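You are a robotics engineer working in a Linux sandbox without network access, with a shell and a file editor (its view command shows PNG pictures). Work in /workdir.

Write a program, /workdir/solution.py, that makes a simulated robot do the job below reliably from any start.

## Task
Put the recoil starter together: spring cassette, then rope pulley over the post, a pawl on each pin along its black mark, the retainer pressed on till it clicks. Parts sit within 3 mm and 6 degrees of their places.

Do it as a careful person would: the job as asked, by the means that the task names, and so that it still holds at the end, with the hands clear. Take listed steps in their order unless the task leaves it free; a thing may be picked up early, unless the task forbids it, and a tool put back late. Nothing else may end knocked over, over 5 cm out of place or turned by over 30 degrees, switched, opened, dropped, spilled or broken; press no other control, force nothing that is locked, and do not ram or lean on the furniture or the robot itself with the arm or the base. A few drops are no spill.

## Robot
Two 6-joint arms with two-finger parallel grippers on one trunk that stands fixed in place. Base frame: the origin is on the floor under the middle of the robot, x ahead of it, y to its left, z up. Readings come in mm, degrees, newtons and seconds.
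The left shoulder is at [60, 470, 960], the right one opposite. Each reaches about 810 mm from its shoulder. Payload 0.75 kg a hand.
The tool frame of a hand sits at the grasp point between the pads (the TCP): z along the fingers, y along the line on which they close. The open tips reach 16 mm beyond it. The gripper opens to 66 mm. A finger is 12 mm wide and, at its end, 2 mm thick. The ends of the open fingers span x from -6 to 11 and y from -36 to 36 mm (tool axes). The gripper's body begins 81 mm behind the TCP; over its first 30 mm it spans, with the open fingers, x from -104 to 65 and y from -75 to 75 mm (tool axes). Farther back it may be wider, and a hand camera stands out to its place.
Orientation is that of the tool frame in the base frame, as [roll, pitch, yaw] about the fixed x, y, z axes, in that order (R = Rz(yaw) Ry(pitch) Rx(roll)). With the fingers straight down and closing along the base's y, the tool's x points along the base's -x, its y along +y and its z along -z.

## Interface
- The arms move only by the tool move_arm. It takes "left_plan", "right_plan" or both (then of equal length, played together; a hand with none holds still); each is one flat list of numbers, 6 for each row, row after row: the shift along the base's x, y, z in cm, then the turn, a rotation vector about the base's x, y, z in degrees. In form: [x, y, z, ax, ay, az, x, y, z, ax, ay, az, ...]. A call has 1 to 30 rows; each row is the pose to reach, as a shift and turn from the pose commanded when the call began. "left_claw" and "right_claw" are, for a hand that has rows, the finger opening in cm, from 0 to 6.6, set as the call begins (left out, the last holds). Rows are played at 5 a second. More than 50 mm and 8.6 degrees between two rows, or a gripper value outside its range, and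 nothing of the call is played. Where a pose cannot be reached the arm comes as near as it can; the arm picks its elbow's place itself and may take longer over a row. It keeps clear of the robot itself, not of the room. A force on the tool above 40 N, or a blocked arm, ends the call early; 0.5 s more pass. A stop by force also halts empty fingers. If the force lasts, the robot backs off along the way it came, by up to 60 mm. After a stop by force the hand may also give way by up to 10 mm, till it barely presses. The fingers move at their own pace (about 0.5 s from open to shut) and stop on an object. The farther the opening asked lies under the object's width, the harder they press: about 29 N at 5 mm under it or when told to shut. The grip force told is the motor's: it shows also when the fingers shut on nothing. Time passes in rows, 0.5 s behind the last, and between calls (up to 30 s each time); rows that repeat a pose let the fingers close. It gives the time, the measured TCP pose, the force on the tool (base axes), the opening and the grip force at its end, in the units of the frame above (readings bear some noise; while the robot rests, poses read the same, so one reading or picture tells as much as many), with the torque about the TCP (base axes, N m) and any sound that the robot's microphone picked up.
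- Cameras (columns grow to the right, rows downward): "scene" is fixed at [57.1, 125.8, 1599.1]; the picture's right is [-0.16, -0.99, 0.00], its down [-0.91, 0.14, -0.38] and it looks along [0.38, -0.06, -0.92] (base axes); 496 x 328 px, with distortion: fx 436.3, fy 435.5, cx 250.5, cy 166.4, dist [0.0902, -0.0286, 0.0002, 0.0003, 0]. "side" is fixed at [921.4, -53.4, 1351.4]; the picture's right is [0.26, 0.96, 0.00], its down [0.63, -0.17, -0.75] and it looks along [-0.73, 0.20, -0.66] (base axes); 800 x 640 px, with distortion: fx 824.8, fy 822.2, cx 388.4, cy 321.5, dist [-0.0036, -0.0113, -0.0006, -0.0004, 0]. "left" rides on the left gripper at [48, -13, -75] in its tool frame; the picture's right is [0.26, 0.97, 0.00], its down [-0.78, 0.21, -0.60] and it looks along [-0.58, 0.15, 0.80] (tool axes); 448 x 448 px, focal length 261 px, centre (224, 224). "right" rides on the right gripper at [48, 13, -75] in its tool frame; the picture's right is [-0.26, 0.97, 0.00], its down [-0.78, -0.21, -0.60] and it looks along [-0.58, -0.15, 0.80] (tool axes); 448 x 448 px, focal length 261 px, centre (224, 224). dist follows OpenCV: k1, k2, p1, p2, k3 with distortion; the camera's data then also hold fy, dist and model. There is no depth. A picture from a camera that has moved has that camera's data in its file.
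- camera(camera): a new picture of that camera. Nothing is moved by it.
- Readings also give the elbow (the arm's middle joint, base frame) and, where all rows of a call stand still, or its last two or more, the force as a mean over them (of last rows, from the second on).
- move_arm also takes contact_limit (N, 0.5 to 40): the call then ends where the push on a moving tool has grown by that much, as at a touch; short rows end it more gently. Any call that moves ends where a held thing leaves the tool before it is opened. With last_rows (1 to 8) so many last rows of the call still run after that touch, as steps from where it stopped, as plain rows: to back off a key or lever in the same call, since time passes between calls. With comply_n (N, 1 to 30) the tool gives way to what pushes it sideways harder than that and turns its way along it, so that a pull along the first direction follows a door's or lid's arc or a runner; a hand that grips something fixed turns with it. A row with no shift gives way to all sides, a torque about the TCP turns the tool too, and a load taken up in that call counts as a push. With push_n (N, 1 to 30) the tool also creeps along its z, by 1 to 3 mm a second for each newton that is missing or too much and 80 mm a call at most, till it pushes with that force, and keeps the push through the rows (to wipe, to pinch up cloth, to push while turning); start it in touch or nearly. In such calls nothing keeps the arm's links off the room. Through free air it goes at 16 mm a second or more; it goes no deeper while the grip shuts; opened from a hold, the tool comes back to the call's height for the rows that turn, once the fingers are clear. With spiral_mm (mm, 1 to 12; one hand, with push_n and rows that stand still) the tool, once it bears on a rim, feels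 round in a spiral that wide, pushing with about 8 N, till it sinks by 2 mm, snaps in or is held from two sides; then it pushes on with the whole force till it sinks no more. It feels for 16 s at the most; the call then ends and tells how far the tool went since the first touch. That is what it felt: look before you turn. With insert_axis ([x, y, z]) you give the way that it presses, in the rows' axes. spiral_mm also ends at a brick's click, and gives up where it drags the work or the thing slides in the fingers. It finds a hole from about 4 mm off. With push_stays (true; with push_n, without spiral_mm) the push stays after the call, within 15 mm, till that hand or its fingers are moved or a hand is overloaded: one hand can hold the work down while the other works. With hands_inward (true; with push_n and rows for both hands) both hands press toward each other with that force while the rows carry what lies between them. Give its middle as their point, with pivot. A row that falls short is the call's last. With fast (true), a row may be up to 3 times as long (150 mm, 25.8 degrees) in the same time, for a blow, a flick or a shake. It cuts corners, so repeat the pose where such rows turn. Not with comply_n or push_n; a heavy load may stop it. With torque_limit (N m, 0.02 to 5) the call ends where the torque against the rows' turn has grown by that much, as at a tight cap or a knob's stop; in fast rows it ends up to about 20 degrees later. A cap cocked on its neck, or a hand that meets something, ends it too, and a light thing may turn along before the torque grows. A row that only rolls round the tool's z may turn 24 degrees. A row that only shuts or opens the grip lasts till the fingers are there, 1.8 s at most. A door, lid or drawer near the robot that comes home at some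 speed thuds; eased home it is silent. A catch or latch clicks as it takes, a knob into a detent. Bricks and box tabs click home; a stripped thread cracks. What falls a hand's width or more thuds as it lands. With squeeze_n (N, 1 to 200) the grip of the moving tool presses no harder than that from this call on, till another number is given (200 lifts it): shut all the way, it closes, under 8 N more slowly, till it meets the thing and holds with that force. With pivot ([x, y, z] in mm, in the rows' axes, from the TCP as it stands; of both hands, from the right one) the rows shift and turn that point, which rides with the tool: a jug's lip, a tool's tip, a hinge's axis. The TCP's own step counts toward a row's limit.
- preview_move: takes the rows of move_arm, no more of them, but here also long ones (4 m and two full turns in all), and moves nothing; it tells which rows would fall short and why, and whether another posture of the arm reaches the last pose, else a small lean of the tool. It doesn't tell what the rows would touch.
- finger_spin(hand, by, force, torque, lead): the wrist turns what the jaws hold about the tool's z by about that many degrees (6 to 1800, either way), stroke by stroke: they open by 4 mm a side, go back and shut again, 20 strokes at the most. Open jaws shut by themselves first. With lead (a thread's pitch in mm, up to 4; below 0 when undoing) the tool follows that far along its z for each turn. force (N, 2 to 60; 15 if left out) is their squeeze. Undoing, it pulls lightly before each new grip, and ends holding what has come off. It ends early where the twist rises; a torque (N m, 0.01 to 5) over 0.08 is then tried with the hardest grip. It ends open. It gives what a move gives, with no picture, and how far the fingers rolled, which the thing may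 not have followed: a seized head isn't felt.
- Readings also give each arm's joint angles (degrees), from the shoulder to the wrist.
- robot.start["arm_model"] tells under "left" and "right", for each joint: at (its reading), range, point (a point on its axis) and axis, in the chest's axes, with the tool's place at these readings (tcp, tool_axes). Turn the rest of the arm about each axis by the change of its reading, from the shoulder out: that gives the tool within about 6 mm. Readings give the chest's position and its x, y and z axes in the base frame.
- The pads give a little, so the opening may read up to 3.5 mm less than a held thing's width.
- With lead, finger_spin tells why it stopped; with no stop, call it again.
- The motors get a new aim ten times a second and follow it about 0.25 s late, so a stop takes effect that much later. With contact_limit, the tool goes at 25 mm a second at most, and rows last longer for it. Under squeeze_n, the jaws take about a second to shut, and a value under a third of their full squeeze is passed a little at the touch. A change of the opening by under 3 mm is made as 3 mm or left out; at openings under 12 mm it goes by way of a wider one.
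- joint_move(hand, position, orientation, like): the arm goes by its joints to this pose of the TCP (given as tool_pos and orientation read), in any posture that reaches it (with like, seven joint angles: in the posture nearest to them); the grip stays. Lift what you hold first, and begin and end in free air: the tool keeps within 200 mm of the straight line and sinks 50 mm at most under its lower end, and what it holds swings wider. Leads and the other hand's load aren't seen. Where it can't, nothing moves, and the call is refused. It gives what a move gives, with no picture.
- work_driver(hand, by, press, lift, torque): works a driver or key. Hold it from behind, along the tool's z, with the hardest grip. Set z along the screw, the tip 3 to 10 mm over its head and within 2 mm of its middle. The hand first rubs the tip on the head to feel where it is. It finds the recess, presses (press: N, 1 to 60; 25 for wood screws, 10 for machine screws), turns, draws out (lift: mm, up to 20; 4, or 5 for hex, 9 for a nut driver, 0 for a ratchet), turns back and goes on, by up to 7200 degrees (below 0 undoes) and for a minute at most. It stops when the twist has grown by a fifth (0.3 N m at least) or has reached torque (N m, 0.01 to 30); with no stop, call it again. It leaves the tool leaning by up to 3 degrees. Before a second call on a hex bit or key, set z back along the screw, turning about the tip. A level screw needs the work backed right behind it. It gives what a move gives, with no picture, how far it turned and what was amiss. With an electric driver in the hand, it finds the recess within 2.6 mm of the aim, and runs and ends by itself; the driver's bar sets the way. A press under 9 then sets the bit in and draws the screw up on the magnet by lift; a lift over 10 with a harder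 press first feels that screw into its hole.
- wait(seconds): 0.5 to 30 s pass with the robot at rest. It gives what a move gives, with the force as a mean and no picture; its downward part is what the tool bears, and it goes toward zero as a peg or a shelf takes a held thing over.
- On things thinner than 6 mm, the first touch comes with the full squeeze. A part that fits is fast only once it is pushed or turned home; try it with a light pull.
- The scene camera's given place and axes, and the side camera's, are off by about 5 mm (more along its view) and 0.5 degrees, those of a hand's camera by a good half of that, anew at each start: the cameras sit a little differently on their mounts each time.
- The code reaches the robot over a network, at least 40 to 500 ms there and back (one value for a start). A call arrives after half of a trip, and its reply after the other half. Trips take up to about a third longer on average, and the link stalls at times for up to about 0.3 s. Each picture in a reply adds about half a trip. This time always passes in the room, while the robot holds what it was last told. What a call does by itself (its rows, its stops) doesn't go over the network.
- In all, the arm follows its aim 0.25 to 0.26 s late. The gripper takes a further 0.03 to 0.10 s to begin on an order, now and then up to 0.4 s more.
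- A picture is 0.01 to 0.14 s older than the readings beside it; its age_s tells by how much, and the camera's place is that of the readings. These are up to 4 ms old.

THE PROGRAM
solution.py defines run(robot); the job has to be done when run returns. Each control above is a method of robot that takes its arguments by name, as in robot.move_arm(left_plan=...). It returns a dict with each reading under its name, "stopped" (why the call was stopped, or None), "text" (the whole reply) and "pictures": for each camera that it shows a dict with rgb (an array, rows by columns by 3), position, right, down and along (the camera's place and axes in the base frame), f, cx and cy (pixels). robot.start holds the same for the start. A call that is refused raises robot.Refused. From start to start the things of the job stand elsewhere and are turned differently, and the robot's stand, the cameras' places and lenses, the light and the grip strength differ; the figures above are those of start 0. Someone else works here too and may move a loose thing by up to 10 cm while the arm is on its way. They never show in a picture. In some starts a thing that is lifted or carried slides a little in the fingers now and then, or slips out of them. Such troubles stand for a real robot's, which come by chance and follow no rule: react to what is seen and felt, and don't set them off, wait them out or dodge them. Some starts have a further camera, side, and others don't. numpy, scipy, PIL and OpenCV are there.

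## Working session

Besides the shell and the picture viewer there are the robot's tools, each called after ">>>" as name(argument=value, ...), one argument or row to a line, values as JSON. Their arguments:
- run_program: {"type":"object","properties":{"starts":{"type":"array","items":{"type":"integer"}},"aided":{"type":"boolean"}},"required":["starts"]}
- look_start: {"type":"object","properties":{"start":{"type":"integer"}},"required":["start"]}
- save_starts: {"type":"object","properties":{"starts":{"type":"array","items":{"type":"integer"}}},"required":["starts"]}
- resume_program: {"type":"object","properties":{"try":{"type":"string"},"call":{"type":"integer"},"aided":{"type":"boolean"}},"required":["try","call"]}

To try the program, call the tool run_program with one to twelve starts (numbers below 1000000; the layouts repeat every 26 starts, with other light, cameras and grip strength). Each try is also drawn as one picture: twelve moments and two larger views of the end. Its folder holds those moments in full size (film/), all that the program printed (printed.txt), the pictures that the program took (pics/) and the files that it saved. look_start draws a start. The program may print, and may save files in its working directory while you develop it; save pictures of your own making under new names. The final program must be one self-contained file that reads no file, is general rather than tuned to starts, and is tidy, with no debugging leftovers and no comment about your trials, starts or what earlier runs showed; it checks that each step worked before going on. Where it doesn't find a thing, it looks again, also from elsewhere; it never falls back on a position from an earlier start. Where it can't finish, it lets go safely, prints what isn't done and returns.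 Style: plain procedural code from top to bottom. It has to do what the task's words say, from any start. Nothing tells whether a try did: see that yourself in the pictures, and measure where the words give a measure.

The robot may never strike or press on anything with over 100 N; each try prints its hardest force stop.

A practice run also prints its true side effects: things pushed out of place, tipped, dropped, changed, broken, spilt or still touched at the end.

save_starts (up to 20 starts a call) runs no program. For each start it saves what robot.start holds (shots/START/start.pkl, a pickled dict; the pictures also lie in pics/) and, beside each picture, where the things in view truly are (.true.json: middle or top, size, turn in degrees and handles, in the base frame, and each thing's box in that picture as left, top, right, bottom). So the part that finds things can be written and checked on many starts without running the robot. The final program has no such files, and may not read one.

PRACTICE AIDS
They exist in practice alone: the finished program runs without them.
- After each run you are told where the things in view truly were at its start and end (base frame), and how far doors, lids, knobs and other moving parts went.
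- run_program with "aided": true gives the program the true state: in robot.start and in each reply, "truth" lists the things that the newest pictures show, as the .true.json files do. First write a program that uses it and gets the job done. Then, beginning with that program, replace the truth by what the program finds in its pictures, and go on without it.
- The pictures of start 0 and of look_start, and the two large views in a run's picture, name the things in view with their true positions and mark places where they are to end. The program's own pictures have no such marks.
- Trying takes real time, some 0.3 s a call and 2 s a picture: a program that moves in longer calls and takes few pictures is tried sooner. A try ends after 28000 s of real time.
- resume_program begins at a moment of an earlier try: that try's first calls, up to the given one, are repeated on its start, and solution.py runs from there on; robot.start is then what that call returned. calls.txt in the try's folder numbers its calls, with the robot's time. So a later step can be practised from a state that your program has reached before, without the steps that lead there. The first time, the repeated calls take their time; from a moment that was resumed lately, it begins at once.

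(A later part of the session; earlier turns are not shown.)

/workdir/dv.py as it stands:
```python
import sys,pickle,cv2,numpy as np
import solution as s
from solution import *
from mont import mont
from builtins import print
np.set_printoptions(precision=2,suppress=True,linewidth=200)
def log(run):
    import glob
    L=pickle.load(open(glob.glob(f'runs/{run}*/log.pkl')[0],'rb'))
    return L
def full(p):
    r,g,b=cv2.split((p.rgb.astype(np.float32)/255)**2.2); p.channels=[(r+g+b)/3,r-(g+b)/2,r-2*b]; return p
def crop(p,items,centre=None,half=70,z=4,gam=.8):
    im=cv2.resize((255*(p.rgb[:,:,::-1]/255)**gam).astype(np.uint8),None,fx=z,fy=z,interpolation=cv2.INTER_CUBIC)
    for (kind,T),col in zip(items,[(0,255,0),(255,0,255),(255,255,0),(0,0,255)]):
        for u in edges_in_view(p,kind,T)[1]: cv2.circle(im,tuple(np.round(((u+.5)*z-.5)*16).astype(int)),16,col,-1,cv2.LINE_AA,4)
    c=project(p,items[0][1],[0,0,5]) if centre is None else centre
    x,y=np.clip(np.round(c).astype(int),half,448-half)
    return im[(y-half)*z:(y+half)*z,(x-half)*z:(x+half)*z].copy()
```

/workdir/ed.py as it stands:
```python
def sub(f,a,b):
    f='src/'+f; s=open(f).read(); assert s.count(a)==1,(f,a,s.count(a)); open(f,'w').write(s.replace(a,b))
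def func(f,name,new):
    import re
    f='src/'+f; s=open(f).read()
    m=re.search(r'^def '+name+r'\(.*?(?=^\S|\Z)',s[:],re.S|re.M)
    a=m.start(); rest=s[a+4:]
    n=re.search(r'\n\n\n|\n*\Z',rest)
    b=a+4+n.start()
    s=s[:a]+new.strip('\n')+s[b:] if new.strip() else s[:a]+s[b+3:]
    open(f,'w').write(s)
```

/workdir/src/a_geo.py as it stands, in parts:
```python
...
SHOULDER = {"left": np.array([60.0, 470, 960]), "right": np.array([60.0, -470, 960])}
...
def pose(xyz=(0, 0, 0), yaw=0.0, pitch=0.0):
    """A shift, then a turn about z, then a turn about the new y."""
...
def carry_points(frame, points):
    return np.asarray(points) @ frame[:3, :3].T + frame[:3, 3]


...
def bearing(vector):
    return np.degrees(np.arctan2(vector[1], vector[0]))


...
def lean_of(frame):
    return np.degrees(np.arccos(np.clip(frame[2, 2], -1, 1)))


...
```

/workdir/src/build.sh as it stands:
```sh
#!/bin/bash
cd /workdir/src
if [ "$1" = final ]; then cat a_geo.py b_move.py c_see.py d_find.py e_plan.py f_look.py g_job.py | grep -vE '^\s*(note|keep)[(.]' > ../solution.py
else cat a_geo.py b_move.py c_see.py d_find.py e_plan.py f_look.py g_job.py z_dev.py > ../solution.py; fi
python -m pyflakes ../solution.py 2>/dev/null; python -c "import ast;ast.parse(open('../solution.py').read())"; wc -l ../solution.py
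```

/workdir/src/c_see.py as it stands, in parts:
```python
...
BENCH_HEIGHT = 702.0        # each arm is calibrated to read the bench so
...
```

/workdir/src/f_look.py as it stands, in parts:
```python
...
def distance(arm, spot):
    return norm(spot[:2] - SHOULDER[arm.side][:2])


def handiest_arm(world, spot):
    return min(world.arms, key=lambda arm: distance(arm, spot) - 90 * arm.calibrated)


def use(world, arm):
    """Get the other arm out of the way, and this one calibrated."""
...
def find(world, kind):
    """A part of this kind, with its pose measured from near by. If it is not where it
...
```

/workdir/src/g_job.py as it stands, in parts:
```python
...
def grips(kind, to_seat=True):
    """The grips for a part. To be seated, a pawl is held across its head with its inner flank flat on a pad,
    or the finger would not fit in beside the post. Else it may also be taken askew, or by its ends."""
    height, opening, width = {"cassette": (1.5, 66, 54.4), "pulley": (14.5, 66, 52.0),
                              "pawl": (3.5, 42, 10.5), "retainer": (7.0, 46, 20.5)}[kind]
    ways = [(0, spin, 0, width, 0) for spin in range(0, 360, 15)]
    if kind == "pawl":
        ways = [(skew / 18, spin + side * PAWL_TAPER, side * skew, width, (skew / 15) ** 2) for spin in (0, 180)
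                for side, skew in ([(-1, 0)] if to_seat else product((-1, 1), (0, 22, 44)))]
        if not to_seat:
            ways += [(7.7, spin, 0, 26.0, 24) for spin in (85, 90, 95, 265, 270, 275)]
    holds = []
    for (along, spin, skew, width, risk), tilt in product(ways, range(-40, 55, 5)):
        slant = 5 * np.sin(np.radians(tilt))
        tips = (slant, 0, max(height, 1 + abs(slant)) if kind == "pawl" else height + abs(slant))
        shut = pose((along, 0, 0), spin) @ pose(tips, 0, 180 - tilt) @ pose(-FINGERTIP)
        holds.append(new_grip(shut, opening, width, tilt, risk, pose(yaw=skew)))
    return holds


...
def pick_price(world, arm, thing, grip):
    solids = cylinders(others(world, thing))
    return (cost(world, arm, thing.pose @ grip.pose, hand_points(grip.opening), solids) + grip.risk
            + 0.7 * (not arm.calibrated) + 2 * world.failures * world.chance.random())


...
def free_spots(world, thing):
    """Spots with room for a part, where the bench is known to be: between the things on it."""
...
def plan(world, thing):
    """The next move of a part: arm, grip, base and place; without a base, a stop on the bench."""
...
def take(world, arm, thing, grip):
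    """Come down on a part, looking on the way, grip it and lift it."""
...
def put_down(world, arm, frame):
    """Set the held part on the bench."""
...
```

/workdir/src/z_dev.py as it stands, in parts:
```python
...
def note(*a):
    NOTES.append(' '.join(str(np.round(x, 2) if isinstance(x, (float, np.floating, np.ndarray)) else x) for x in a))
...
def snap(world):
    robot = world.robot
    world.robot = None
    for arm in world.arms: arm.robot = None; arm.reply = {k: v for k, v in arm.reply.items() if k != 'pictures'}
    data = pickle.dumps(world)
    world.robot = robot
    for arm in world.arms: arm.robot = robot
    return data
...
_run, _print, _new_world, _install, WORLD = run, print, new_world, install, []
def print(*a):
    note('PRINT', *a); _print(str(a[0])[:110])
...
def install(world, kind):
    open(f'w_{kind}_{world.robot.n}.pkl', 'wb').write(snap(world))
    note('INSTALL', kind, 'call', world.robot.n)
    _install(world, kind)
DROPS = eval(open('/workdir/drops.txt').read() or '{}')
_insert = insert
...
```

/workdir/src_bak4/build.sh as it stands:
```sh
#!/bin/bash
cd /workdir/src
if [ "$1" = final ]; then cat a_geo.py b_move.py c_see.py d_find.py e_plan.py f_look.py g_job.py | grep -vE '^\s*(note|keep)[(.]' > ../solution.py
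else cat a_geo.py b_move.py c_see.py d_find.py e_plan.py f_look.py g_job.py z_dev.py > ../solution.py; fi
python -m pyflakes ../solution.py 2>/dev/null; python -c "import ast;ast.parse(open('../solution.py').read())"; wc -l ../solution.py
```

>>> run_program(
  starts=[104,105,106,107,108,109,110,111,112,113,114,115],
)

```text
start 104: the program ran to its end; ended at 628 s after 362 calls; force stops 0; side effects: none; picture: runs/038_start104/film.png
truly, at the start (base frame, mm): starter housing middle [396.0, 106.0, 729.0], turned -44.0 degrees; spring cassette middle [209.0, 95.0, 707.0], turned 83.0 degrees; rope pulley middle [334.0, -50.0, 718.0], turned -137.0 degrees; starter pawl middle [357.0, 202.0, 706.0], turned 88.0 degrees; starter pawl middle [516.0, 18.0, 706.0], turned -47.0 degrees; retainer middle [391.0, 256.0, 709.0], turned 139.0 degrees; fuel bottle cap middle [389.0, 389.0, 886.0], turned -45.0 degrees; fuel bottle middle [389.0, 389.0, 797.0], turned -45.0 degrees; funnel middle [502.0, 304.0, 752.0], turned -45.0 degrees; hose clips carton middle [580.0, 148.0, 737.0], turned -31.0 degrees
truly, at the end (base frame, mm): starter housing middle [395.0, 106.0, 729.0], turned -44.0 degrees; spring cassette middle [388.0, 98.0, 711.0], turned 5.0 degrees; rope pulley middle [387.0, 98.0, 732.0], turned 18.0 degrees; starter pawl middle [399.0, 110.0, 743.0], turned 31.0 degrees; starter pawl middle [374.0, 86.0, 743.0], turned -150.0 degrees; retainer middle [387.0, 98.0, 756.0], turned 139.0 degrees; fuel bottle cap middle [389.0, 389.0, 886.0], turned -45.0 degrees; fuel bottle middle [389.0, 389.0, 797.0], turned -45.0 degrees; index card middle [389.0, 672.0, 703.0], turned -39.0 degrees; parts scale tare button middle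 [558.0, 494.0, 721.0], slid to -0.0 (shut 0.0, open 2.0); parts scale middle [580.0, 594.0, 711.0], turned -45.0 degrees
truly, parts that move: parts scale tare button slides from 0 (shut) to 2 (open) mm: -0 at the start, -0 to -0 on the way, -0 at the end
Trouble: the pulley is not where it was.
Trouble: the housing is not where it was.
The starter is assembled.

start 105: the program ran to its end; ended at 526 s after 275 calls; force stops 0; side effects: none; picture: runs/038_start105/film.png
truly, at the start (base frame, mm): starter housing middle [491.0, -20.0, 729.0], turned -82.0 degrees; spring cassette middle [531.0, 141.0, 707.0], turned 132.0 degrees; rope pulley middle [427.0, 139.0, 718.0], turned 180.0 degrees; starter pawl middle [506.0, -179.0, 706.0], turned 163.0 degrees; starter pawl middle [326.0, -109.0, 706.0], turned -139.0 degrees; retainer middle [427.0, -149.0, 709.0], turned 8.0 degrees; fuel bottle cap middle [700.0, 150.0, 886.0], turned -90.0 degrees; fuel bottle middle [700.0, 150.0, 797.0], turned -90.0 degrees
truly, at the end (base frame, mm): starter housing middle [488.0, -20.0, 729.0], turned -82.0 degrees; spring cassette middle [478.0, -21.0, 711.0], turned 109.0 degrees; rope pulley middle [477.0, -21.0, 732.0], turned -41.0 degrees; starter pawl middle [461.0, -16.0, 743.0], turned 151.0 degrees; starter pawl middle [493.0, -25.0, 743.0], turned -29.0 degrees; retainer middle [478.0, -21.0, 756.0], turned -167.0 degrees
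truly, parts that move: parts scale tare button slides from 0 (shut) to 2 (open) mm: -0 at the start, -0 to -0 on the way, -0 at the end
Trouble: the retainer is not where it was.
The starter is assembled.

start 106: the program ran to its end; ended at 606 s after 338 calls; force stops 0; side effects: none; picture: runs/038_start106/film.png
truly, at the start (base frame, mm): starter housing middle [426.0, 84.0, 729.0], turned 118.0 degrees; spring cassette middle [486.0, 290.0, 707.0], turned 56.0 degrees; rope pulley middle [569.0, 209.0, 718.0], turned 179.0 degrees; starter pawl middle [584.0, 36.0, 706.0], turned 159.0 degrees; starter pawl middle [506.0, -35.0, 706.0], turned -57.0 degrees; retainer middle [520.0, -108.0, 709.0], turned 59.0 degrees; fuel bottle cap middle [530.0, 389.0, 886.0], turned -45.0 degrees; fuel bottle middle [530.0, 389.0, 797.0], turned -45.0 degrees; funnel middle [643.0, 304.0, 752.0], turned -45.0 degrees
truly, at the end (base frame, mm): starter housing middle [427.0, 85.0, 729.0], turned 117.0 degrees; spring cassette middle [436.0, 90.0, 711.0], turned 112.0 degrees; rope pulley middle [436.0, 89.0, 732.0], turned -127.0 degrees; starter pawl middle [432.0, 71.0, 743.0], turned -115.0 degrees; starter pawl middle [439.0, 106.0, 743.0], turned 66.0 degrees; retainer middle [436.0, 89.0, 756.0], turned 95.0 degrees; fuel bottle cap middle [530.0, 389.0, 886.0], turned -45.0 degrees; fuel bottle middle [530.0, 389.0, 797.0], turned -45.0 degrees; index card middle [530.0, 672.0, 703.0], turned -39.0 degrees
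truly, parts that move: parts scale tare button slides from 0 (shut) to 2 (open) mm: -0 at the start, -0 to -0 on the way, -0 at the end
Trouble: the fingers have missed the pawl.
The starter is assembled.

start 107: the program ran to its end; ended at 621 s after 321 calls; force stops 0; side effects: none; picture: runs/038_start107/film.png
truly, at the start (base frame, mm): starter housing middle [398.0, -92.0, 729.0], turned -175.0 degrees; spring cassette middle [462.0, 54.0, 707.0], turned -126.0 degrees; rope pulley middle [258.0, 35.0, 718.0], turned -117.0 degrees; starter pawl middle [407.0, 137.0, 706.0], turned 22.0 degrees; starter pawl middle [377.0, 78.0, 706.0], turned -24.0 degrees; retainer middle [434.0, -233.0, 709.0], turned 90.0 degrees; fuel bottle cap middle [600.0, 150.0, 886.0], turned -90.0 degrees; fuel bottle middle [600.0, 150.0, 797.0], turned -90.0 degrees; hose clips carton middle [565.0, -155.0, 737.0], turned -76.0 degrees; funnel middle [620.0, 10.0, 752.0], turned -90.0 degrees
truly, at the end (base frame, mm): starter housing middle [399.0, -94.0, 729.0], turned -174.0 degrees; spring cassette middle [398.0, -84.0, 711.0], turned -170.0 degrees; rope pulley middle [398.0, -84.0, 732.0], turned -55.0 degrees; starter pawl middle [382.0, -75.0, 743.0], turned 134.0 degrees; starter pawl middle [413.0, -92.0, 743.0], turned -42.0 degrees; retainer middle [398.0, -83.0, 756.0], turned 95.0 degrees; spark plugs carton middle [565.0, 725.0, 729.0], turned -99.0 degrees
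truly, parts that move: parts scale tare button slides from 0 (shut) to 2 (open) mm: -0 at the start, -0 to -0 on the way, -0 at the end
Trouble: the cassette is not where it was.
The starter is assembled.

start 108: the program ran to its end; ended at 507 s after 307 calls; force stops 0; side effects: none; picture: runs/038_start108/film.png
truly, at the start (base frame, mm): starter housing middle [439.0, -97.0, 729.0], turned -91.0 degrees; spring cassette middle [532.0, 53.0, 707.0], turned 2.0 degrees; rope pulley middle [367.0, 78.0, 718.0], turned -40.0 degrees; starter pawl middle [320.0, -189.0, 706.0], turned 157.0 degrees; starter pawl middle [300.0, -88.0, 706.0], turned 152.0 degrees; retainer middle [391.0, -244.0, 709.0], turned 112.0 degrees; fuel bottle cap middle [650.0, 100.0, 886.0], turned -90.0 degrees; fuel bottle middle [650.0, 100.0, 797.0], turned -90.0 degrees; hose clips carton middle [615.0, -205.0, 737.0], turned -76.0 degrees; funnel middle [670.0, -40.0, 752.0], turned -90.0 degrees
truly, at the end (base frame, mm): starter housing middle [440.0, -97.0, 729.0], turned -90.0 degrees; spring cassette middle [430.0, -97.0, 711.0], turned -13.0 degrees; rope pulley middle [431.0, -97.0, 732.0], turned -63.0 degrees; starter pawl middle [445.0, -108.0, 743.0], turned -53.0 degrees; starter pawl middle [417.0, -87.0, 743.0], turned 131.0 degrees; retainer middle [430.0, -97.0, 756.0], turned 122.0 degrees
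truly, parts that move: parts scale tare button slides from 0 (shut) to 2 (open) mm: -0 at the start, -0 to -0 on the way, -0 at the end
The starter is assembled.

start 109: the program ran to its end; ended at 665 s after 352 calls; force stops 0; side effects: none; picture: runs/038_start109/film.png
truly, at the start (base frame, mm): starter housing middle [526.0, 116.0, 729.0], turned -45.0 degrees; spring cassette middle [420.0, 298.0, 707.0], turned 142.0 degrees; rope pulley middle [344.0, 173.0, 718.0], turned 14.0 degrees; starter pawl middle [558.0, -26.0, 706.0], turned -112.0 degrees; starter pawl middle [555.0, -90.0, 706.0], turned 68.0 degrees; retainer middle [410.0, 56.0, 709.0], turned 114.0 degrees; fuel bottle cap middle [530.0, 389.0, 886.0], turned -45.0 degrees; fuel bottle middle [530.0, 389.0, 797.0], turned -45.0 degrees; funnel middle [643.0, 304.0, 752.0], turned -45.0 degrees; hose clips carton middle [721.0, 148.0, 737.0], turned -31.0 degrees
truly, at the end (base frame, mm): starter housing middle [497.0, 204.0, 729.0], turned -43.0 degrees; spring cassette middle [490.0, 196.0, 711.0], turned 116.0 degrees; rope pulley middle [489.0, 196.0, 732.0], turned 51.0 degrees; starter pawl middle [493.0, 213.0, 743.0], turned 62.0 degrees; starter pawl middle [485.0, 179.0, 743.0], turned -117.0 degrees; retainer middle [489.0, 196.0, 756.0], turned 130.0 degrees; fuel bottle cap middle [530.0, 389.0, 886.0], turned -45.0 degrees; fuel bottle middle [530.0, 389.0, 797.0], turned -45.0 degrees; index card middle [530.0, 672.0, 703.0], turned -39.0 degrees; ink pad middle [452.0, 834.0, 710.0], turned -45.0 degrees
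truly, parts that move: parts scale tare button slides from 0 (shut) to 2 (open) mm: -0 at the start, -0 to -0 on the way, -0 at the end
The starter is assembled.

start 110: the program ran to its end; ended at 600 s after 277 calls; force stops 0; side effects: none; picture: runs/038_start110/film.png
truly, at the start (base frame, mm): starter housing middle [443.0, -69.0, 729.0], turned -101.0 degrees; spring cassette middle [474.0, 106.0, 707.0], turned 168.0 degrees; rope pulley middle [372.0, 96.0, 718.0], turned -157.0 degrees; starter pawl middle [571.0, 73.0, 706.0], turned 45.0 degrees; starter pawl middle [444.0, -179.0, 706.0], turned 160.0 degrees; retainer middle [574.0, -63.0, 709.0], turned 73.0 degrees; hose clips carton middle [615.0, -205.0, 737.0], turned -76.0 degrees; fuel bottle cap middle [650.0, 100.0, 886.0], turned -90.0 degrees; fuel bottle middle [650.0, 100.0, 797.0], turned -90.0 degrees; funnel middle [670.0, -40.0, 752.0], turned -90.0 degrees
truly, at the end (base frame, mm): starter housing middle [444.0, -67.0, 729.0], turned -101.0 degrees; spring cassette middle [434.0, -66.0, 711.0], turned 126.0 degrees; rope pulley middle [434.0, -66.0, 732.0], turned 155.0 degrees; starter pawl middle [452.0, -66.0, 743.0], turned -13.0 degrees; starter pawl middle [418.0, -66.0, 743.0], turned 166.0 degrees; retainer middle [434.0, -65.0, 756.0], turned 110.0 degrees
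truly, parts that move: parts scale tare button slides from 0 (shut) to 2 (open) mm: -0 at the start, -0 to -0 on the way, -0 at the end
The starter is assembled.

start 111: the program ran to its end; ended at 555 s after 335 calls; force stops 0; side effects: none; picture: runs/038_start111/film.png
truly, at the start (base frame, mm): starter housing middle [505.0, -8.0, 729.0], turned 44.0 degrees; spring cassette middle [614.0, -144.0, 707.0], turned 24.0 degrees; rope pulley middle [330.0, 49.0, 718.0], turned -58.0 degrees; starter pawl middle [499.0, -222.0, 706.0], turned -110.0 degrees; starter pawl middle [511.0, 136.0, 706.0], turned 112.0 degrees; retainer middle [445.0, -142.0, 709.0], turned -61.0 degrees; fuel bottle cap middle [530.0, 247.0, 886.0], turned -45.0 degrees; fuel bottle middle [530.0, 247.0, 797.0], turned -45.0 degrees; funnel middle [643.0, 163.0, 752.0], turned -45.0 degrees; hose clips carton middle [721.0, 7.0, 737.0], turned -31.0 degrees
truly, at the end (base frame, mm): starter housing middle [504.0, -6.0, 729.0], turned 43.0 degrees; spring cassette middle [512.0, -13.0, 711.0], turned 38.0 degrees; rope pulley middle [511.0, -14.0, 732.0], turned -63.0 degrees; starter pawl middle [497.0, -3.0, 743.0], turned 128.0 degrees; starter pawl middle [524.0, -24.0, 743.0], turned -49.0 degrees; retainer middle [511.0, -14.0, 756.0], turned -32.0 degrees; ink pad middle [452.0, 693.0, 710.0], turned -45.0 degrees; rubber stamp middle [325.0, 764.0, 741.0], turned -35.0 degrees; index card middle [530.0, 530.0, 703.0], turned -39.0 degrees; fuel bottle cap middle [530.0, 247.0, 886.0], turned -45.0 degrees; spark plugs carton middle [99.0, 629.0, 729.0], turned -54.0 degrees
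truly, parts that move: parts scale tare button slides from 0 (shut) to 2 (open) mm: -0 at the start, -0 to -0 on the way, -0 at the end
The starter is assembled.

start 112: the program ran to its end; ended at 458 s after 283 calls; force stops 0; side effects: none; picture: runs/038_start112/film.png
truly, at the start (base frame, mm): starter housing middle [420.0, 80.0, 729.0], turned -45.0 degrees; spring cassette middle [319.0, 222.0, 707.0], turned 138.0 degrees; rope pulley middle [256.0, 108.0, 718.0], turned 166.0 degrees; starter pawl middle [367.0, -131.0, 706.0], turned -119.0 degrees; starter pawl middle [483.0, -16.0, 706.0], turned 69.0 degrees; retainer middle [308.0, 14.0, 709.0], turned -86.0 degrees; fuel bottle cap middle [424.0, 354.0, 886.0], turned -45.0 degrees; fuel bottle middle [424.0, 354.0, 797.0], turned -45.0 degrees; funnel middle [537.0, 269.0, 752.0], turned -45.0 degrees; parts scale tare button middle [593.0, 459.0, 721.0], slid to -0.0 (shut 0.0, open 2.0); hose clips carton middle [615.0, 113.0, 737.0], turned -31.0 degrees; measuring jug middle [778.0, 325.0, 774.0], turned 55.0 degrees
truly, at the end (base frame, mm): starter housing middle [418.0, 83.0, 729.0], turned -46.0 degrees; spring cassette middle [411.0, 76.0, 711.0], turned 137.0 degrees; rope pulley middle [411.0, 75.0, 732.0], turned 60.0 degrees; starter pawl middle [409.0, 58.0, 743.0], turned -108.0 degrees; starter pawl middle [412.0, 92.0, 743.0], turned 72.0 degrees; retainer middle [411.0, 76.0, 756.0], turned -117.0 degrees; fuel bottle cap middle [424.0, 354.0, 886.0], turned -45.0 degrees; fuel bottle middle [424.0, 354.0, 797.0], turned -45.0 degrees; index card middle [424.0, 636.0, 703.0], turned -39.0 degrees; ink pad middle [346.0, 799.0, 710.0],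 turned -45.0 degrees; parts scale tare button middle [593.0, 459.0, 721.0], slid to -0.0 (shut 0.0, open 2.0); parts scale middle [615.0, 559.0, 711.0], turned -45.0 degrees
truly, parts that move: parts scale tare button slides from 0 (shut) to 2 (open) mm: -0 at the start, -0 to -0 on the way, -0 at the end
Trouble: the pawl is not where it was.
Trouble: the pawl is not where it was.
The starter is assembled.

start 113: the program ran to its end; ended at 527 s after 292 calls; force stops 0; side effects: none; picture: runs/038_start113/film.png
truly, at the start (base frame, mm): starter housing middle [485.0, 149.0, 729.0], turned -47.0 degrees; spring cassette middle [454.0, 307.0, 707.0], turned -83.0 degrees; rope pulley middle [351.0, 224.0, 718.0], turned -19.0 degrees; starter pawl middle [370.0, 95.0, 706.0], turned -168.0 degrees; starter pawl middle [563.0, -19.0, 706.0], turned -112.0 degrees; retainer middle [336.0, 358.0, 709.0], turned 96.0 degrees; fuel bottle cap middle [495.0, 424.0, 886.0], turned -45.0 degrees; fuel bottle middle [495.0, 424.0, 797.0], turned -45.0 degrees; funnel middle [608.0, 339.0, 752.0], turned -45.0 degrees; hose clips carton middle [686.0, 184.0, 737.0], turned -31.0 degrees
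truly, at the end (base frame, mm): starter housing middle [484.0, 147.0, 729.0], turned -49.0 degrees; spring cassette middle [476.0, 139.0, 711.0], turned -57.0 degrees; rope pulley middle [476.0, 140.0, 732.0], turned 43.0 degrees; starter pawl middle [470.0, 125.0, 743.0], turned -123.0 degrees; starter pawl middle [483.0, 157.0, 743.0], turned 52.0 degrees; retainer middle [476.0, 140.0, 756.0], turned 87.0 degrees; fuel bottle cap middle [495.0, 424.0, 886.0], turned -45.0 degrees; fuel bottle middle [495.0, 424.0, 797.0], turned -45.0 degrees; index card middle [495.0, 707.0, 703.0], turned -39.0 degrees
truly, parts that move: parts scale tare button slides from 0 (shut) to 2 (open) mm: -0 at the start, -0 to -0 on the way, -0 at the end
Trouble: the left arm was stopped: stopped in row 7 (left hand): the held thing left the tool; the commanded p
Trouble: the left arm was stopped: stopped in row 12 (left hand): the held thing left the tool; the commanded 
The starter is assembled.

start 114: the program ran to its end; ended at 459 s after 289 calls; force stops 0; side effects: none; picture: runs/038_start114/film.png
truly, at the start (base frame, mm): starter housing middle [298.0, -79.0, 729.0], turned -142.0 degrees; spring cassette middle [437.0, 88.0, 707.0], turned 24.0 degrees; rope pulley middle [299.0, 122.0, 718.0], turned -94.0 degrees; starter pawl middle [525.0, 122.0, 706.0], turned 49.0 degrees; starter pawl middle [443.0, 17.0, 706.0], turned 31.0 degrees; retainer middle [441.0, -186.0, 709.0], turned 103.0 degrees; hose clips carton middle [565.0, -155.0, 737.0], turned -76.0 degrees; fuel bottle cap middle [600.0, 150.0, 886.0], turned -90.0 degrees; funnel middle [620.0, 10.0, 752.0], turned -90.0 degrees; fuel bottle middle [600.0, 150.0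, 797.0], turned -90.0 degrees
truly, at the end (base frame, mm): starter housing middle [300.0, -78.0, 729.0], turned -142.0 degrees; spring cassette middle [293.0, -70.0, 711.0], turned -25.0 degrees; rope pulley middle [294.0, -70.0, 732.0], turned -52.0 degrees; starter pawl middle [309.0, -78.0, 743.0], turned -40.0 degrees; starter pawl middle [278.0, -63.0, 743.0], turned 137.0 degrees; retainer middle [293.0, -70.0, 756.0], turned 125.0 degrees
truly, parts that move: parts scale tare button slides from 0 (shut) to 2 (open) mm: -0 at the start, -0 to -0 on the way, -0 at the end
The starter is assembled.

start 115: the program ran to its end; ended at 386 s after 241 calls; force stops 0; side effects: none; picture: runs/038_start115/film.png
truly, at the start (base frame, mm): starter housing middle [331.0, 30.0, 729.0], turned 48.0 degrees; spring cassette middle [342.0, 250.0, 707.0], turned -158.0 degrees; rope pulley middle [395.0, 157.0, 718.0], turned 46.0 degrees; starter pawl middle [454.0, -43.0, 706.0], turned 164.0 degrees; starter pawl middle [411.0, -99.0, 706.0], turned -21.0 degrees; retainer middle [507.0, 65.0, 709.0], turned 29.0 degrees; fuel bottle cap middle [389.0, 389.0, 886.0], turned -45.0 degrees; fuel bottle middle [389.0, 389.0, 797.0], turned -45.0 degrees; funnel middle [502.0, 304.0, 752.0], turned -45.0 degrees; hose clips carton middle [580.0, 148.0, 737.0], turned -31.0 degrees; measuring jug middle [742.0, 361.0, 774.0], turned 55.0 degrees
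truly, at the end (base frame, mm): starter housing middle [329.0, 30.0, 729.0], turned 47.0 degrees; spring cassette middle [337.0, 23.0, 711.0], turned -167.0 degrees; rope pulley middle [337.0, 23.0, 732.0], turned 32.0 degrees; starter pawl middle [328.0, 9.0, 743.0], turned -138.0 degrees; starter pawl middle [347.0, 38.0, 743.0], turned 46.0 degrees; retainer middle [337.0, 23.0, 756.0], turned -172.0 degrees; fuel bottle cap middle [389.0, 389.0, 886.0], turned -45.0 degrees; fuel bottle middle [389.0, 389.0, 797.0], turned -45.0 degrees; index card middle [389.0, 672.0, 703.0], turned -39.0 degrees; parts scale tare button middle [558.0, 494.0, 721.0], slid to -0.0 (shut 0.0, open 2.0); parts scale middle [580.0, 594.0, 711.0], turned -45.0 degrees
truly, parts that move: parts scale tare button slides from 0 (shut) to 2 (open) mm: -0 at the start, -0 to -0 on the way, -0 at the end
The starter is assembled.
```

```bash
cd /workdir; cp -r src src_bak5; for r in 104 105 106 107 112; do echo "== $r"; grep -B9 -A3 "PRINT Trouble" runs/038_start$r/notes.txt | grep -vE '^    (way|z )' | tr -s ' ' | cut -c1-150; done
```

```text
== 104
 CHECK cassette 0.86 [ 0.36 -0.09 0.53 -0. -0.07 0. ]
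INSTALL pulley call 98
 [17 see_pulley t=169.7]
 sight pulley [346. -44.] 1.21 0.93 [345.46 -44.38 703.33] 44.17
PLAN pulley 0.92 left tilt 5 w 52.0 seat [0. 0.] [-60.97 62.89 48.65 -2.64 64.33 -1.64]
 [18 over_pulley t=174.4]
 over 0.23 [-13.69 -7.84 -1.14 -0.01 -0. 9.7 ] 0.19
PRINT Trouble: the pulley is not where it was.
INSTALL pulley call 104
 [19 see_pulley t=177.9]
--
 shut 53.0 [ 0.16 -0.06 -0.68 0.37 0.56 0.1 ]
 shut 53.0 [ 0.17 -0.15 -0.77 0.37 0.56 0.2 ]
 width 53.0
 [22 held_pulley t=202.7]
 held 0.94 [-0.49 0.22 -0.1 0.41 -0.37 0.25]
 [23 aim_pulley t=211.2]
 held 0.93 [-0.67 0.02 0.04 -0.05 0.19 0.33]
 housing q 0.0 
PRINT Trouble: the housing is not where it was.
 clutter bottle [386. 402.] 1.52
 clutter funnel [494. 320.] 1.51
== 105
 pulley q 0.84 [ 1.58 0.7 0.6 -0.28 0.21 0. ]
 by pawl [ 1.12 -0.97]
 pulley off [-0.47 -0.72] [array([0.34, 0.11]), array([-0.35, -0.13])]
 MARKS 2 [0.79 0.74]
 [49 over_retainer t=427.9]
 over 0.8 [ 0.27 0.05 0.81 -0.48 -0.17 0. ] 0.55
 [50 over_retainer t=431.8]
 over 0.18 [-5.6 3.21 -0.83 -0.06 0. 0. ] -0.28
PRINT Trouble: the retainer is not where it was.
INSTALL retainer call 227
 [51 see_retainer t=441.0]
== 106
 over 1.0 [ 0.18 -0.1 0.38 0.37 0.05 -0.13] 0.43
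 [22 over_pawl t=209.1]
 over 1.0 [-0.17 -0.12 0.25 0.35 0.05 -0.21] 0.68
 grip at [-1.09 1.35 -0.44 0.87 0.81 0.39]
 shut 9.4 [-4.39 -2.08 -0.21 0.61 1.14 -0.03]
 shut 8.6 [-4.4 -1.33 -0.44 0.73 1.2 0.13]
 width 8.6
PRINT Trouble: the fingers have missed the pawl.
INSTALL pawl call 126
 [23 see_pawl t=231.2]
== 107
mount 1.0 [-3.83 1.24 2.61 -0.16 -0.25 -0.12]
view 4 [ 0. -0.34 -0.01 -1.57 0.9 -4.05] [391.4 -84.57 698.47] -175.03 misfit 1.66 base [ 3.1 11.11 3.53] 0.98
 [8 see_cassette t=88.5]
 sight cassette [460. 130.] 1.0 0.98 [462.61 131.28 704.41] -0.0
PLAN cassette 5.9 left tilt 25 w 54.4 seat [0. 0.] [-45.63 46.47 92. 33.8 22.19 -53.36]
 [9 over_cassette t=95.0]
 over 0.48 [ 1.36 18.75 -2.01 0.71 -0.33 0.01] 0.39
PRINT Trouble: the cassette is not where it was.
INSTALL cassette call 33
 [10 see_cassette t=101.0]
== 112
 [34 see_pawl t=256.9]
 sight pawl [ 366. -136.] 1.49 1.0 [ 359.7 -131.82 701.79] -29.58
 direct 13.25 relay 1.27 easiest 0.36
PLAN pawl 1.27 right tilt 5 w 10.5 relay [280. 60.] [50.53 43.47 93.27 -8.21 43.25 74.44]
 [35 over_pawl t=264.2]
 over 1.0 [-0.1 -0.53 -0.13 -0.1 0.25 0.13] -0.33
 [36 over_pawl t=267.3]
 over 0.36 [ 4.63 4.67 0.25 -0. 0.06 -8.37] -0.08
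PRINT Trouble: the pawl is not where it was.
INSTALL pawl call 165
 [37 see_pawl t=277.8]
 sight pawl [ 402. -186.] 0.77 1.0 [ 405.75 -190.25 702.06] -95.77
 direct inf relay 1.53 easiest 0.36
PLAN pawl 1.53 right tilt 10 w 10.5 relay [280. 60.] [ 36.93 40.36 100.79 10.51 33.06 -46.21]
 [38 over_pawl t=283.1]
 over 0.55 [-0.36 -0.04 -0.25 -0.03 -0.01 19.35] -0.2
PRINT Trouble: the pawl is not where it was.
INSTALL pawl call 173
 [39 see_pawl t=293.5]
```

```bash
cd /workdir; cat v3.py; python v3.py 038_start104 23; cp pics/m.png pics/m1.png; python v3.py 038_start106 21,22,23; cp pics/m.png pics/m2.png; python v3.py 038_start112 37,38,39; python - <<'EOF'
from PIL import Image
ims=[Image.open(f'/workdir/pics/{n}.png') for n in ('m1','m2','m')]
print([i.size for i in ims])
W=max(i.size[0] for i in ims); H=sum(i.size[1] for i in ims)
o=Image.new('RGB',(W,H)); y=0
for i in ims: o.paste(i,(0,y)); y+=i.size[1]
o.save('/workdir/pics/mm.png')
EOF
grep -A14 "PRINT Trouble: the housing" runs/038_start104/notes.txt | cut -c1-150;  grep -B14 -A8 "PRINT Trouble: the fingers" runs/038_start106/notes.txt | cut -c1-150
```

```text
from dv import *
L=log(sys.argv[1]); ims=[]
for i in [int(a) for a in sys.argv[2].split(',')]:
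    name,side,p,tool,op,prior=L[i][:6]
    im=(255*(p.rgb[:,:,::-1]/255)**.8).astype(np.uint8).copy()
    cv2.putText(im,f'{i} {name} {op}',(5,15),0,.5,(0,255,255),1); ims.append(im)
mont(ims,'pics/m.png',3)
[(1344, 448), (1344, 448), (1344, 448)]
PRINT Trouble: the housing is not where it was.
    way 0 3.28 2
 clutter bottle [386. 402.] 1.52
 clutter funnel [494. 320.] 1.51
 clutter carton [566. 170.] 1.58
 clutter carton [ 818. -188.] 0.23
 survey retainer [(np.float32(1.2759261), array([384., 268.]))]
 survey pawl [(np.float32(1.4162847), array([510.,  26.]))]
 survey pawl [(np.float32(1.2418175), array([352., 212.]))]
    way 0 60.91 2
    z 5.86 [ 2.75 -2.71  8.32] [-0.6, 2.5, 2.3] 53.0
    z 2.86 [ 0.84 -1.39  4.33] [0.5, -1.2, 2.5] 53.0
    z -0.14 [ 0.66 -0.81  2.18] [-6.6, 10.8, 4.9] 53.0
    z -3.14 [ 1.99 -3.01  2.15] [3.5, -5.5, 5.1] 53.0
    z -6.14 [ 1.88 -2.91  2.25] [-4.5, 8.0, 6.2] 53.0
  sight pawl [508. -36.] 1.63 0.99 [501.71 -41.2  702.05] 32.42
 direct inf relay 12.4 easiest 0.29
PLAN pawl 12.4 left tilt 40 w 10.5 relay [480. 240.] [-55.16  67.5   51.84  41.4   33.27 -60.57]
    way 0 11.52 2
  [21 over_pawl t=205.7]
  over 1.0 [ 0.18 -0.1   0.38  0.37  0.05 -0.13] 0.43
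  [22 over_pawl t=209.1]
  over 1.0 [-0.17 -0.12  0.25  0.35  0.05 -0.21] 0.68
    z 0.0 [ 1.82 -2.99  4.39] [5.6, -7.2, -1.7] 42.1
    z -3.0 [ 1.09 -1.35  0.44] [0.1, -1.7, 3.4] 42.1
  grip at [-1.09  1.35 -0.44  0.87  0.81  0.39]
  shut 9.4 [-4.39 -2.08 -0.21  0.61  1.14 -0.03]
  shut 8.6 [-4.4  -1.33 -0.44  0.73  1.2   0.13]
  width 8.6
PRINT Trouble: the fingers have missed the pawl.
INSTALL pawl call 126
    way 0 19.55 2
  [23 see_pawl t=231.2]
  sight pawl [502. -38.] 1.51 0.9 [496.91 -36.07 701.62] -19.97
 direct 11.69 relay 5.56 easiest 0.29
PLAN pawl 5.56 left tilt -30 w 10.5 relay [500. 260.] [-52.66  66.52  50.33  19.05  37.52 147.57]
    way 1 8.44 3
  [24 over_pawl t=245.4]
```

View /workdir/pics/mm.png

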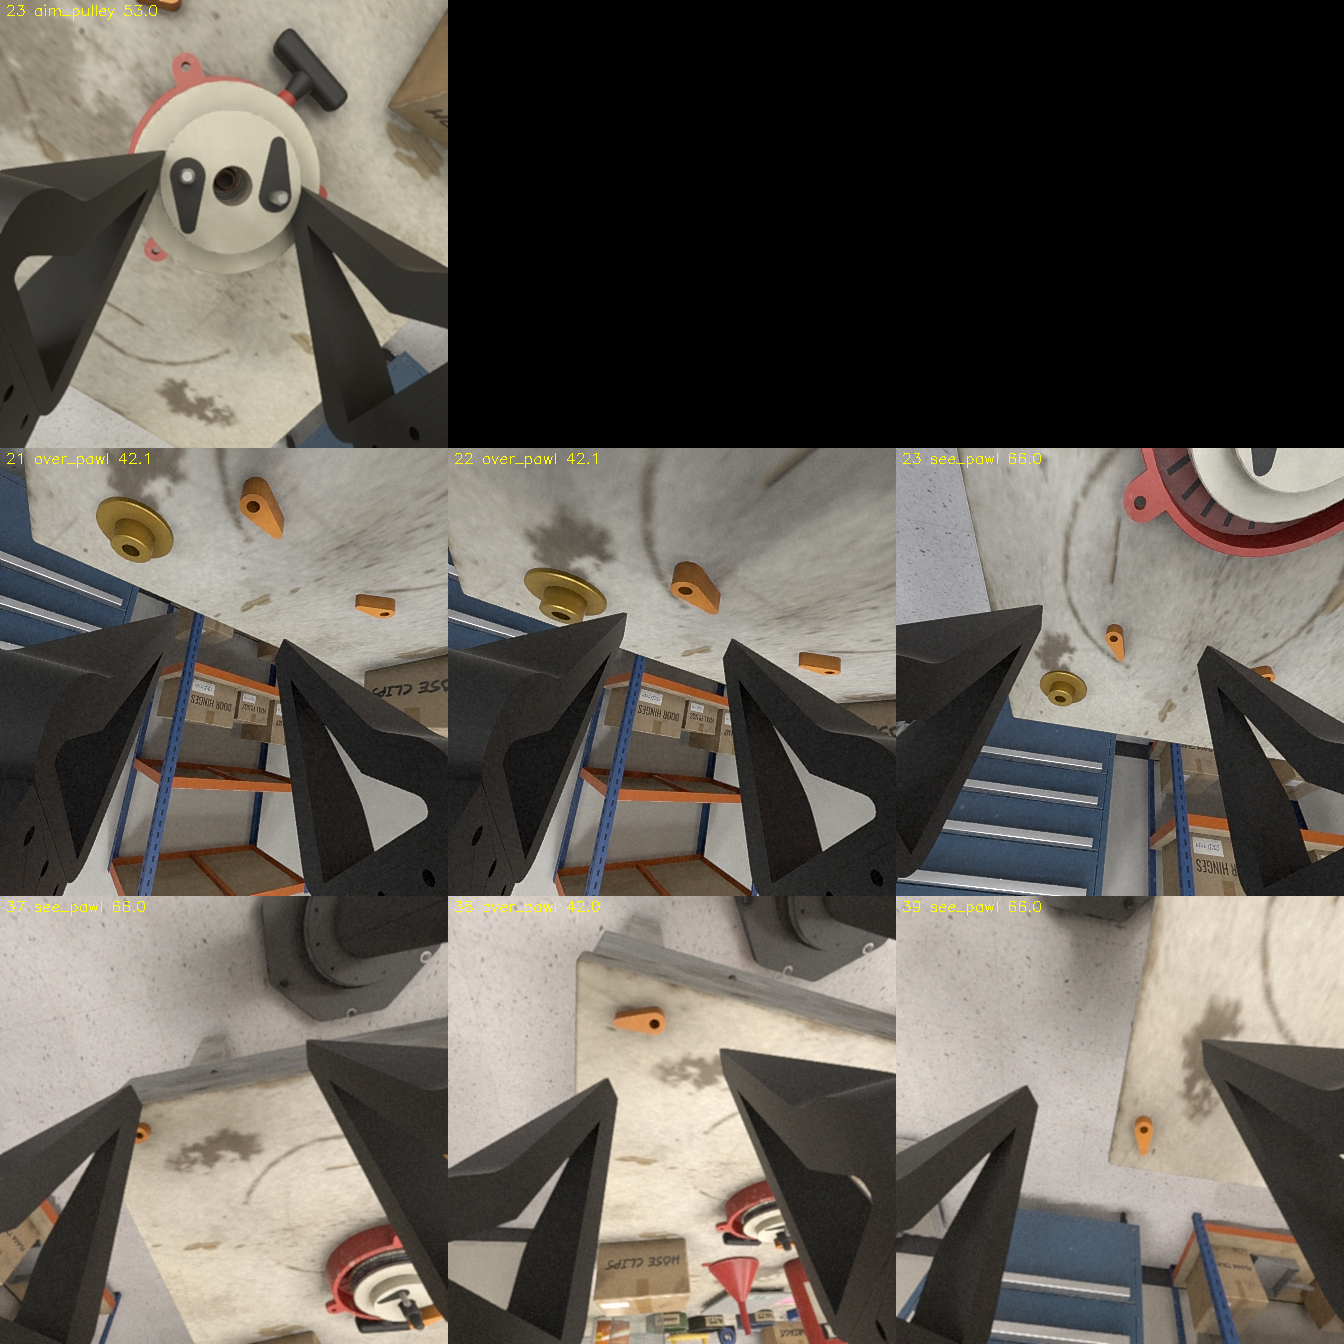

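```bash
cd /workdir; cat > _t.py <<'EOF'
import re,glob,numpy as np,collections
rows=collections.defaultdict(list)
for f in sorted(glob.glob('runs/0[3-9]*/notes.txt')):
    L=open(f).read().split('\n'); plan=None; aim=False
    for i,l in enumerate(L):
        if l.startswith('PLAN'): plan=l.split()
        if l.startswith('  ['): aim=l.split()[1].startswith('aim_') and l.split()[1][4:]
        if l.startswith('  housing q') and aim and plan: rows[aim,int(plan[5])].append(float(l.split()[2]))
for k in sorted(rows): v=rows[k]; print(k,len(v),'min %.2f med %.2f'%(min(v),np.median(v)))
EOF
python _t.py; grep ^PLAN runs/038_start104/notes.txt | cut -c1-100
```

```text
('cassette', -20) 4 min 0.90 med 0.94
('cassette', -15) 2 min 0.88 med 0.89
('cassette', -10) 6 min 0.88 med 0.92
('cassette', -5) 12 min 0.88 med 0.92
('cassette', 0) 21 min 0.91 med 0.93
('cassette', 5) 4 min 0.94 med 0.94
('cassette', 10) 4 min 0.93 med 0.94
('cassette', 15) 4 min 0.88 med 0.92
('cassette', 20) 2 min 0.86 med 0.87
('cassette', 25) 14 min 0.83 med 0.89
('cassette', 30) 4 min 0.85 med 0.89
('pawl', -20) 8 min 0.82 med 0.89
('pawl', -15) 9 min 0.89 med 0.94
('pawl', -10) 11 min 0.88 med 0.92
('pawl', -5) 31 min 0.87 med 0.89
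('pawl', 0) 107 min 0.79 med 0.89
('pawl', 5) 28 min 0.84 med 0.90
('pawl', 10) 33 min 0.79 med 0.87
('pawl', 15) 35 min 0.81 med 0.91
('pawl', 20) 17 min 0.78 med 0.85
('pawl', 25) 12 min 0.73 med 0.79
('pulley', -25) 5 min 0.00 med 0.78
('pulley', -20) 7 min 0.91 med 0.94
('pulley', -10) 15 min 0.88 med 0.93
('pulley', -5) 6 min 0.93 med 0.94
('pulley', 0) 17 min 0.87 med 0.94
('pulley', 5) 8 min 0.88 med 0.92
('pulley', 10) 8 min 0.87 med 0.92
('pulley', 20) 14 min 0.86 med 0.93
('retainer', -30) 2 min 0.86 med 0.89
('retainer', -20) 2 min 0.94 med 0.94
('retainer', -15) 6 min 0.86 med 0.93
('retainer', -10) 2 min 0.89 med 0.91
('retainer', 0) 28 min 0.86 med 0.91
('retainer', 5) 4 min 0.87 med 0.90
('retainer', 10) 2 min 0.90 med 0.91
('retainer', 15) 4 min 0.85 med 0.91
('retainer', 20) 8 min 0.80 med 0.84
('retainer', 25) 6 min 0.87 med 0.92
('retainer', 30) 4 min 0.85 med 0.86
('retainer', 35) 2 min 0.82 med 0.83
PLAN cassette 3.28 left tilt -30 w 54.4 relay [280. 160.] [-54.29  47.21  92.26 -30.03  62.94 -38.13
PLAN cassette 0.39 left tilt 0 w 54.4 seat [0. 0.] [-54.33  35.05 112.06  -2.65  33.77 -25.83]
PLAN pulley 0.92 left tilt 5 w 52.0 seat [0. 0.] [-60.97  62.89  48.65  -2.64  64.33  -1.64]
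PLAN pulley 5.96 left tilt -25 w 52.0 seat [0. 0.] [-59.25  62.77  53.03   7.29  41.29 156.95]
PLAN pulley 6.75 left tilt -25 w 52.0 seat [0. 0.] [ -54.72   63.53   51.65  -14.37   42.45 -155.73]
PLAN pawl 2.53 left tilt 0 w 10.5 seat [-17.   0.] [-39.86  37.71 105.52  -2.65  37.65 -29.34]
PLAN pawl 4.33 right tilt 25 w 10.5 relay [300.  40.] [46.06 67.53 45.34  5.42 42.   -7.2 ]
PLAN pawl 2.06 left tilt 0 w 10.5 seat [17.  0.] [ -60.46   48.15   82.26   -2.65   50.47 -131.31]
PLAN retainer 0.36 left tilt 0 w 20.5 seat [0. 0.] [-31.71  35.93 108.48  -2.65  36.47  11.8 ]
```

```bash
cd /workdir; cat > _e.py <<'EOF'
from ed import *
sub('g_job.py','''    holds = []
    for (along, spin, skew, width, risk), tilt in product(ways, range(-40, 55, 5)):''','''    holds, least = [], -20 if kind == "pulley" and to_seat else -40
    for (along, spin, skew, width, risk), tilt in product(ways, range(least, 55, 5)):''')
sub('g_job.py','''    or the finger would not fit in beside the post. Else it may also be taken askew, or by its ends."""''','''    or the finger would not fit in beside the post. Else it may also be taken askew, or by its ends.
    The pulley must not come between the camera and the housing."""''')
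sub('z_dev.py','''    _install(world, kind)
''','''    if kind == 'pawl' and DROPS.get('edge') and world.failures == 0: on_edge(world, DROPS['edge'].pop(0))
    _install(world, kind)
def on_edge(world, yaw):
    thing = find(world, 'pawl')
    arm = handiest_arm(world, thing.pose[:2, 3]); use(world, arm); thing = find(world, 'pawl')
    grip = min([g for g in grips('pawl', False) if g.width > 20 and g.tilt == -35], key=lambda g: pick_price(world, arm, thing, g))
    take(world, arm, thing, grip)
    spot = min(free_spots(world, thing), key=lambda s: abs(distance(arm, s) - 560) + 0.1 * norm(s - thing.home[:2, 3]))
    tool = pose((0, 0, 0), bearing(spot - SHOULDER[arm.side][:2]) + yaw, 180 - 45)
    held = tool @ arm.grasp.pose
    tool = pose(np.r_[spot, BENCH_HEIGHT + 6] - carry_points(held, (7.7, 0, 4.5))) @ tool
    note('DROP edge', spot, lean_of(held))
    put_down(world, arm, tool @ arm.grasp.pose)
    thing.pose = pose((*spot, BENCH_HEIGHT))
    open(f'w_edge_{world.robot.n}.pkl', 'wb').write(snap(world))
''')
EOF
python _e.py; src/build.sh; echo "{'edge':[0,15]}" > drops.txt; grep -E "INSTALL|^PLAN" runs/038_start115/notes.txt | cut -c1-100; grep -E "INSTALL|^PLAN" runs/038_start108/notes.txt | cut -c1-100
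```

```text
1855 ../solution.py
INSTALL cassette call 0
PLAN cassette 0.35 left tilt 0 w 54.4 seat [0. 0.] [-40.08  32.6  118.74   3.04  26.27   5.65]
INSTALL pulley call 65
PLAN pulley 0.35 left tilt 0 w 52.0 seat [0. 0.] [-44.9   42.11  92.96   3.04  42.54   0.54]
INSTALL pawl call 107
PLAN pawl 1.74 right tilt 5 w 10.5 seat [-17.   0.] [ 47.91  59.75  57.78   1.54  57.65 -15.88]
PLAN pawl 1.99 right tilt 10 w 10.5 seat [-17.   0.] [ 46.86  62.9   52.02   0.93  59.07 -21.29]
INSTALL pawl call 156
PLAN pawl 3.24 right tilt 15 w 10.5 seat [17.  0.] [ 45.    45.33  90.68   4.28  33.04 -20.8 ]
INSTALL retainer call 192
PLAN retainer 3.48 left tilt -15 w 20.5 seat [0. 0.] [-48.89  64.34  49.36  18.52  58.1  109.86]
INSTALL cassette call 0
PLAN cassette 11.09 left tilt 35 w 54.4 seat [0. 0.] [-47.2   58.95  67.4   39.41  28.78 -63.05]
PLAN cassette 9.72 left tilt 30 w 54.4 seat [0. 0.] [-40.05  57.83  67.58  -7.15  25.74   8.48]
INSTALL pulley call 80
PLAN pulley 2.7 left tilt 0 w 52.0 relay [400.  20.] [-45.03  48.31  79.17  -1.56  53.49  -7.33]
PLAN pulley 1.31 right tilt 10 w 52.0 seat [0. 0.] [54.94 60.49 54.28  1.57 55.43 -4.96]
INSTALL pawl call 152
PLAN pawl 0.68 right tilt 0 w 10.5 seat [-17.   0.] [57.58 44.07 91.35  0.55 44.74  6.36]
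INSTALL pawl call 188
PLAN pawl 3.56 right tilt -10 w 10.5 seat [17.  0.] [ 46.28  32.21 119.96   6.24  18.23 164.89]
INSTALL retainer call 227
PLAN retainer 0.34 right tilt 0 w 20.5 seat [0. 0.] [ 34.03  36.62 106.96   0.55  36.58   4.42]
```

```bash
cd /workdir; echo 038_start108/w_pawl_152.pkl > resume.txt
```

```text
(no output)
```

>>> resume_program(
  try="038_start108",
  call=152,
)

```text
start 108: the program ran to its end; ended at 680 s after 254 calls; force stops 0; side effects: none; picture: runs/039_start108/film.png
truly, at the start (base frame, mm): starter housing middle [439.0, -97.0, 729.0], turned -91.0 degrees; spring cassette middle [532.0, 53.0, 707.0], turned 2.0 degrees; rope pulley middle [367.0, 78.0, 718.0], turned -40.0 degrees; starter pawl middle [320.0, -189.0, 706.0], turned 157.0 degrees; starter pawl middle [300.0, -88.0, 706.0], turned 152.0 degrees; retainer middle [391.0, -244.0, 709.0], turned 112.0 degrees; fuel bottle cap middle [650.0, 100.0, 886.0], turned -90.0 degrees; fuel bottle middle [650.0, 100.0, 797.0], turned -90.0 degrees; hose clips carton middle [615.0, -205.0, 737.0], turned -76.0 degrees; funnel middle [670.0, -40.0, 752.0], turned -90.0 degrees
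truly, at the end (base frame, mm): starter housing middle [441.0, -98.0, 729.0], turned -90.0 degrees; spring cassette middle [430.0, -98.0, 711.0], turned -13.0 degrees; rope pulley middle [431.0, -98.0, 732.0], turned -61.0 degrees; starter pawl middle [416.0, -88.0, 743.0], turned 133.0 degrees; starter pawl middle [445.0, -108.0, 743.0], turned 131.0 degrees; retainer middle [430.0, -98.0, 756.0], turned 126.0 degrees
truly, parts that move: parts scale tare button slides from 0 (shut) to 2 (open) mm: -0 at the start, -0 to -0 on the way, -0 at the end
Trouble: no free way for the right arm.
Trouble: the right arm was stopped: stopped in row 10 (right hand): the held thing left the tool; the commande
Trouble: no free way for the right arm.
The starter is assembled.
```

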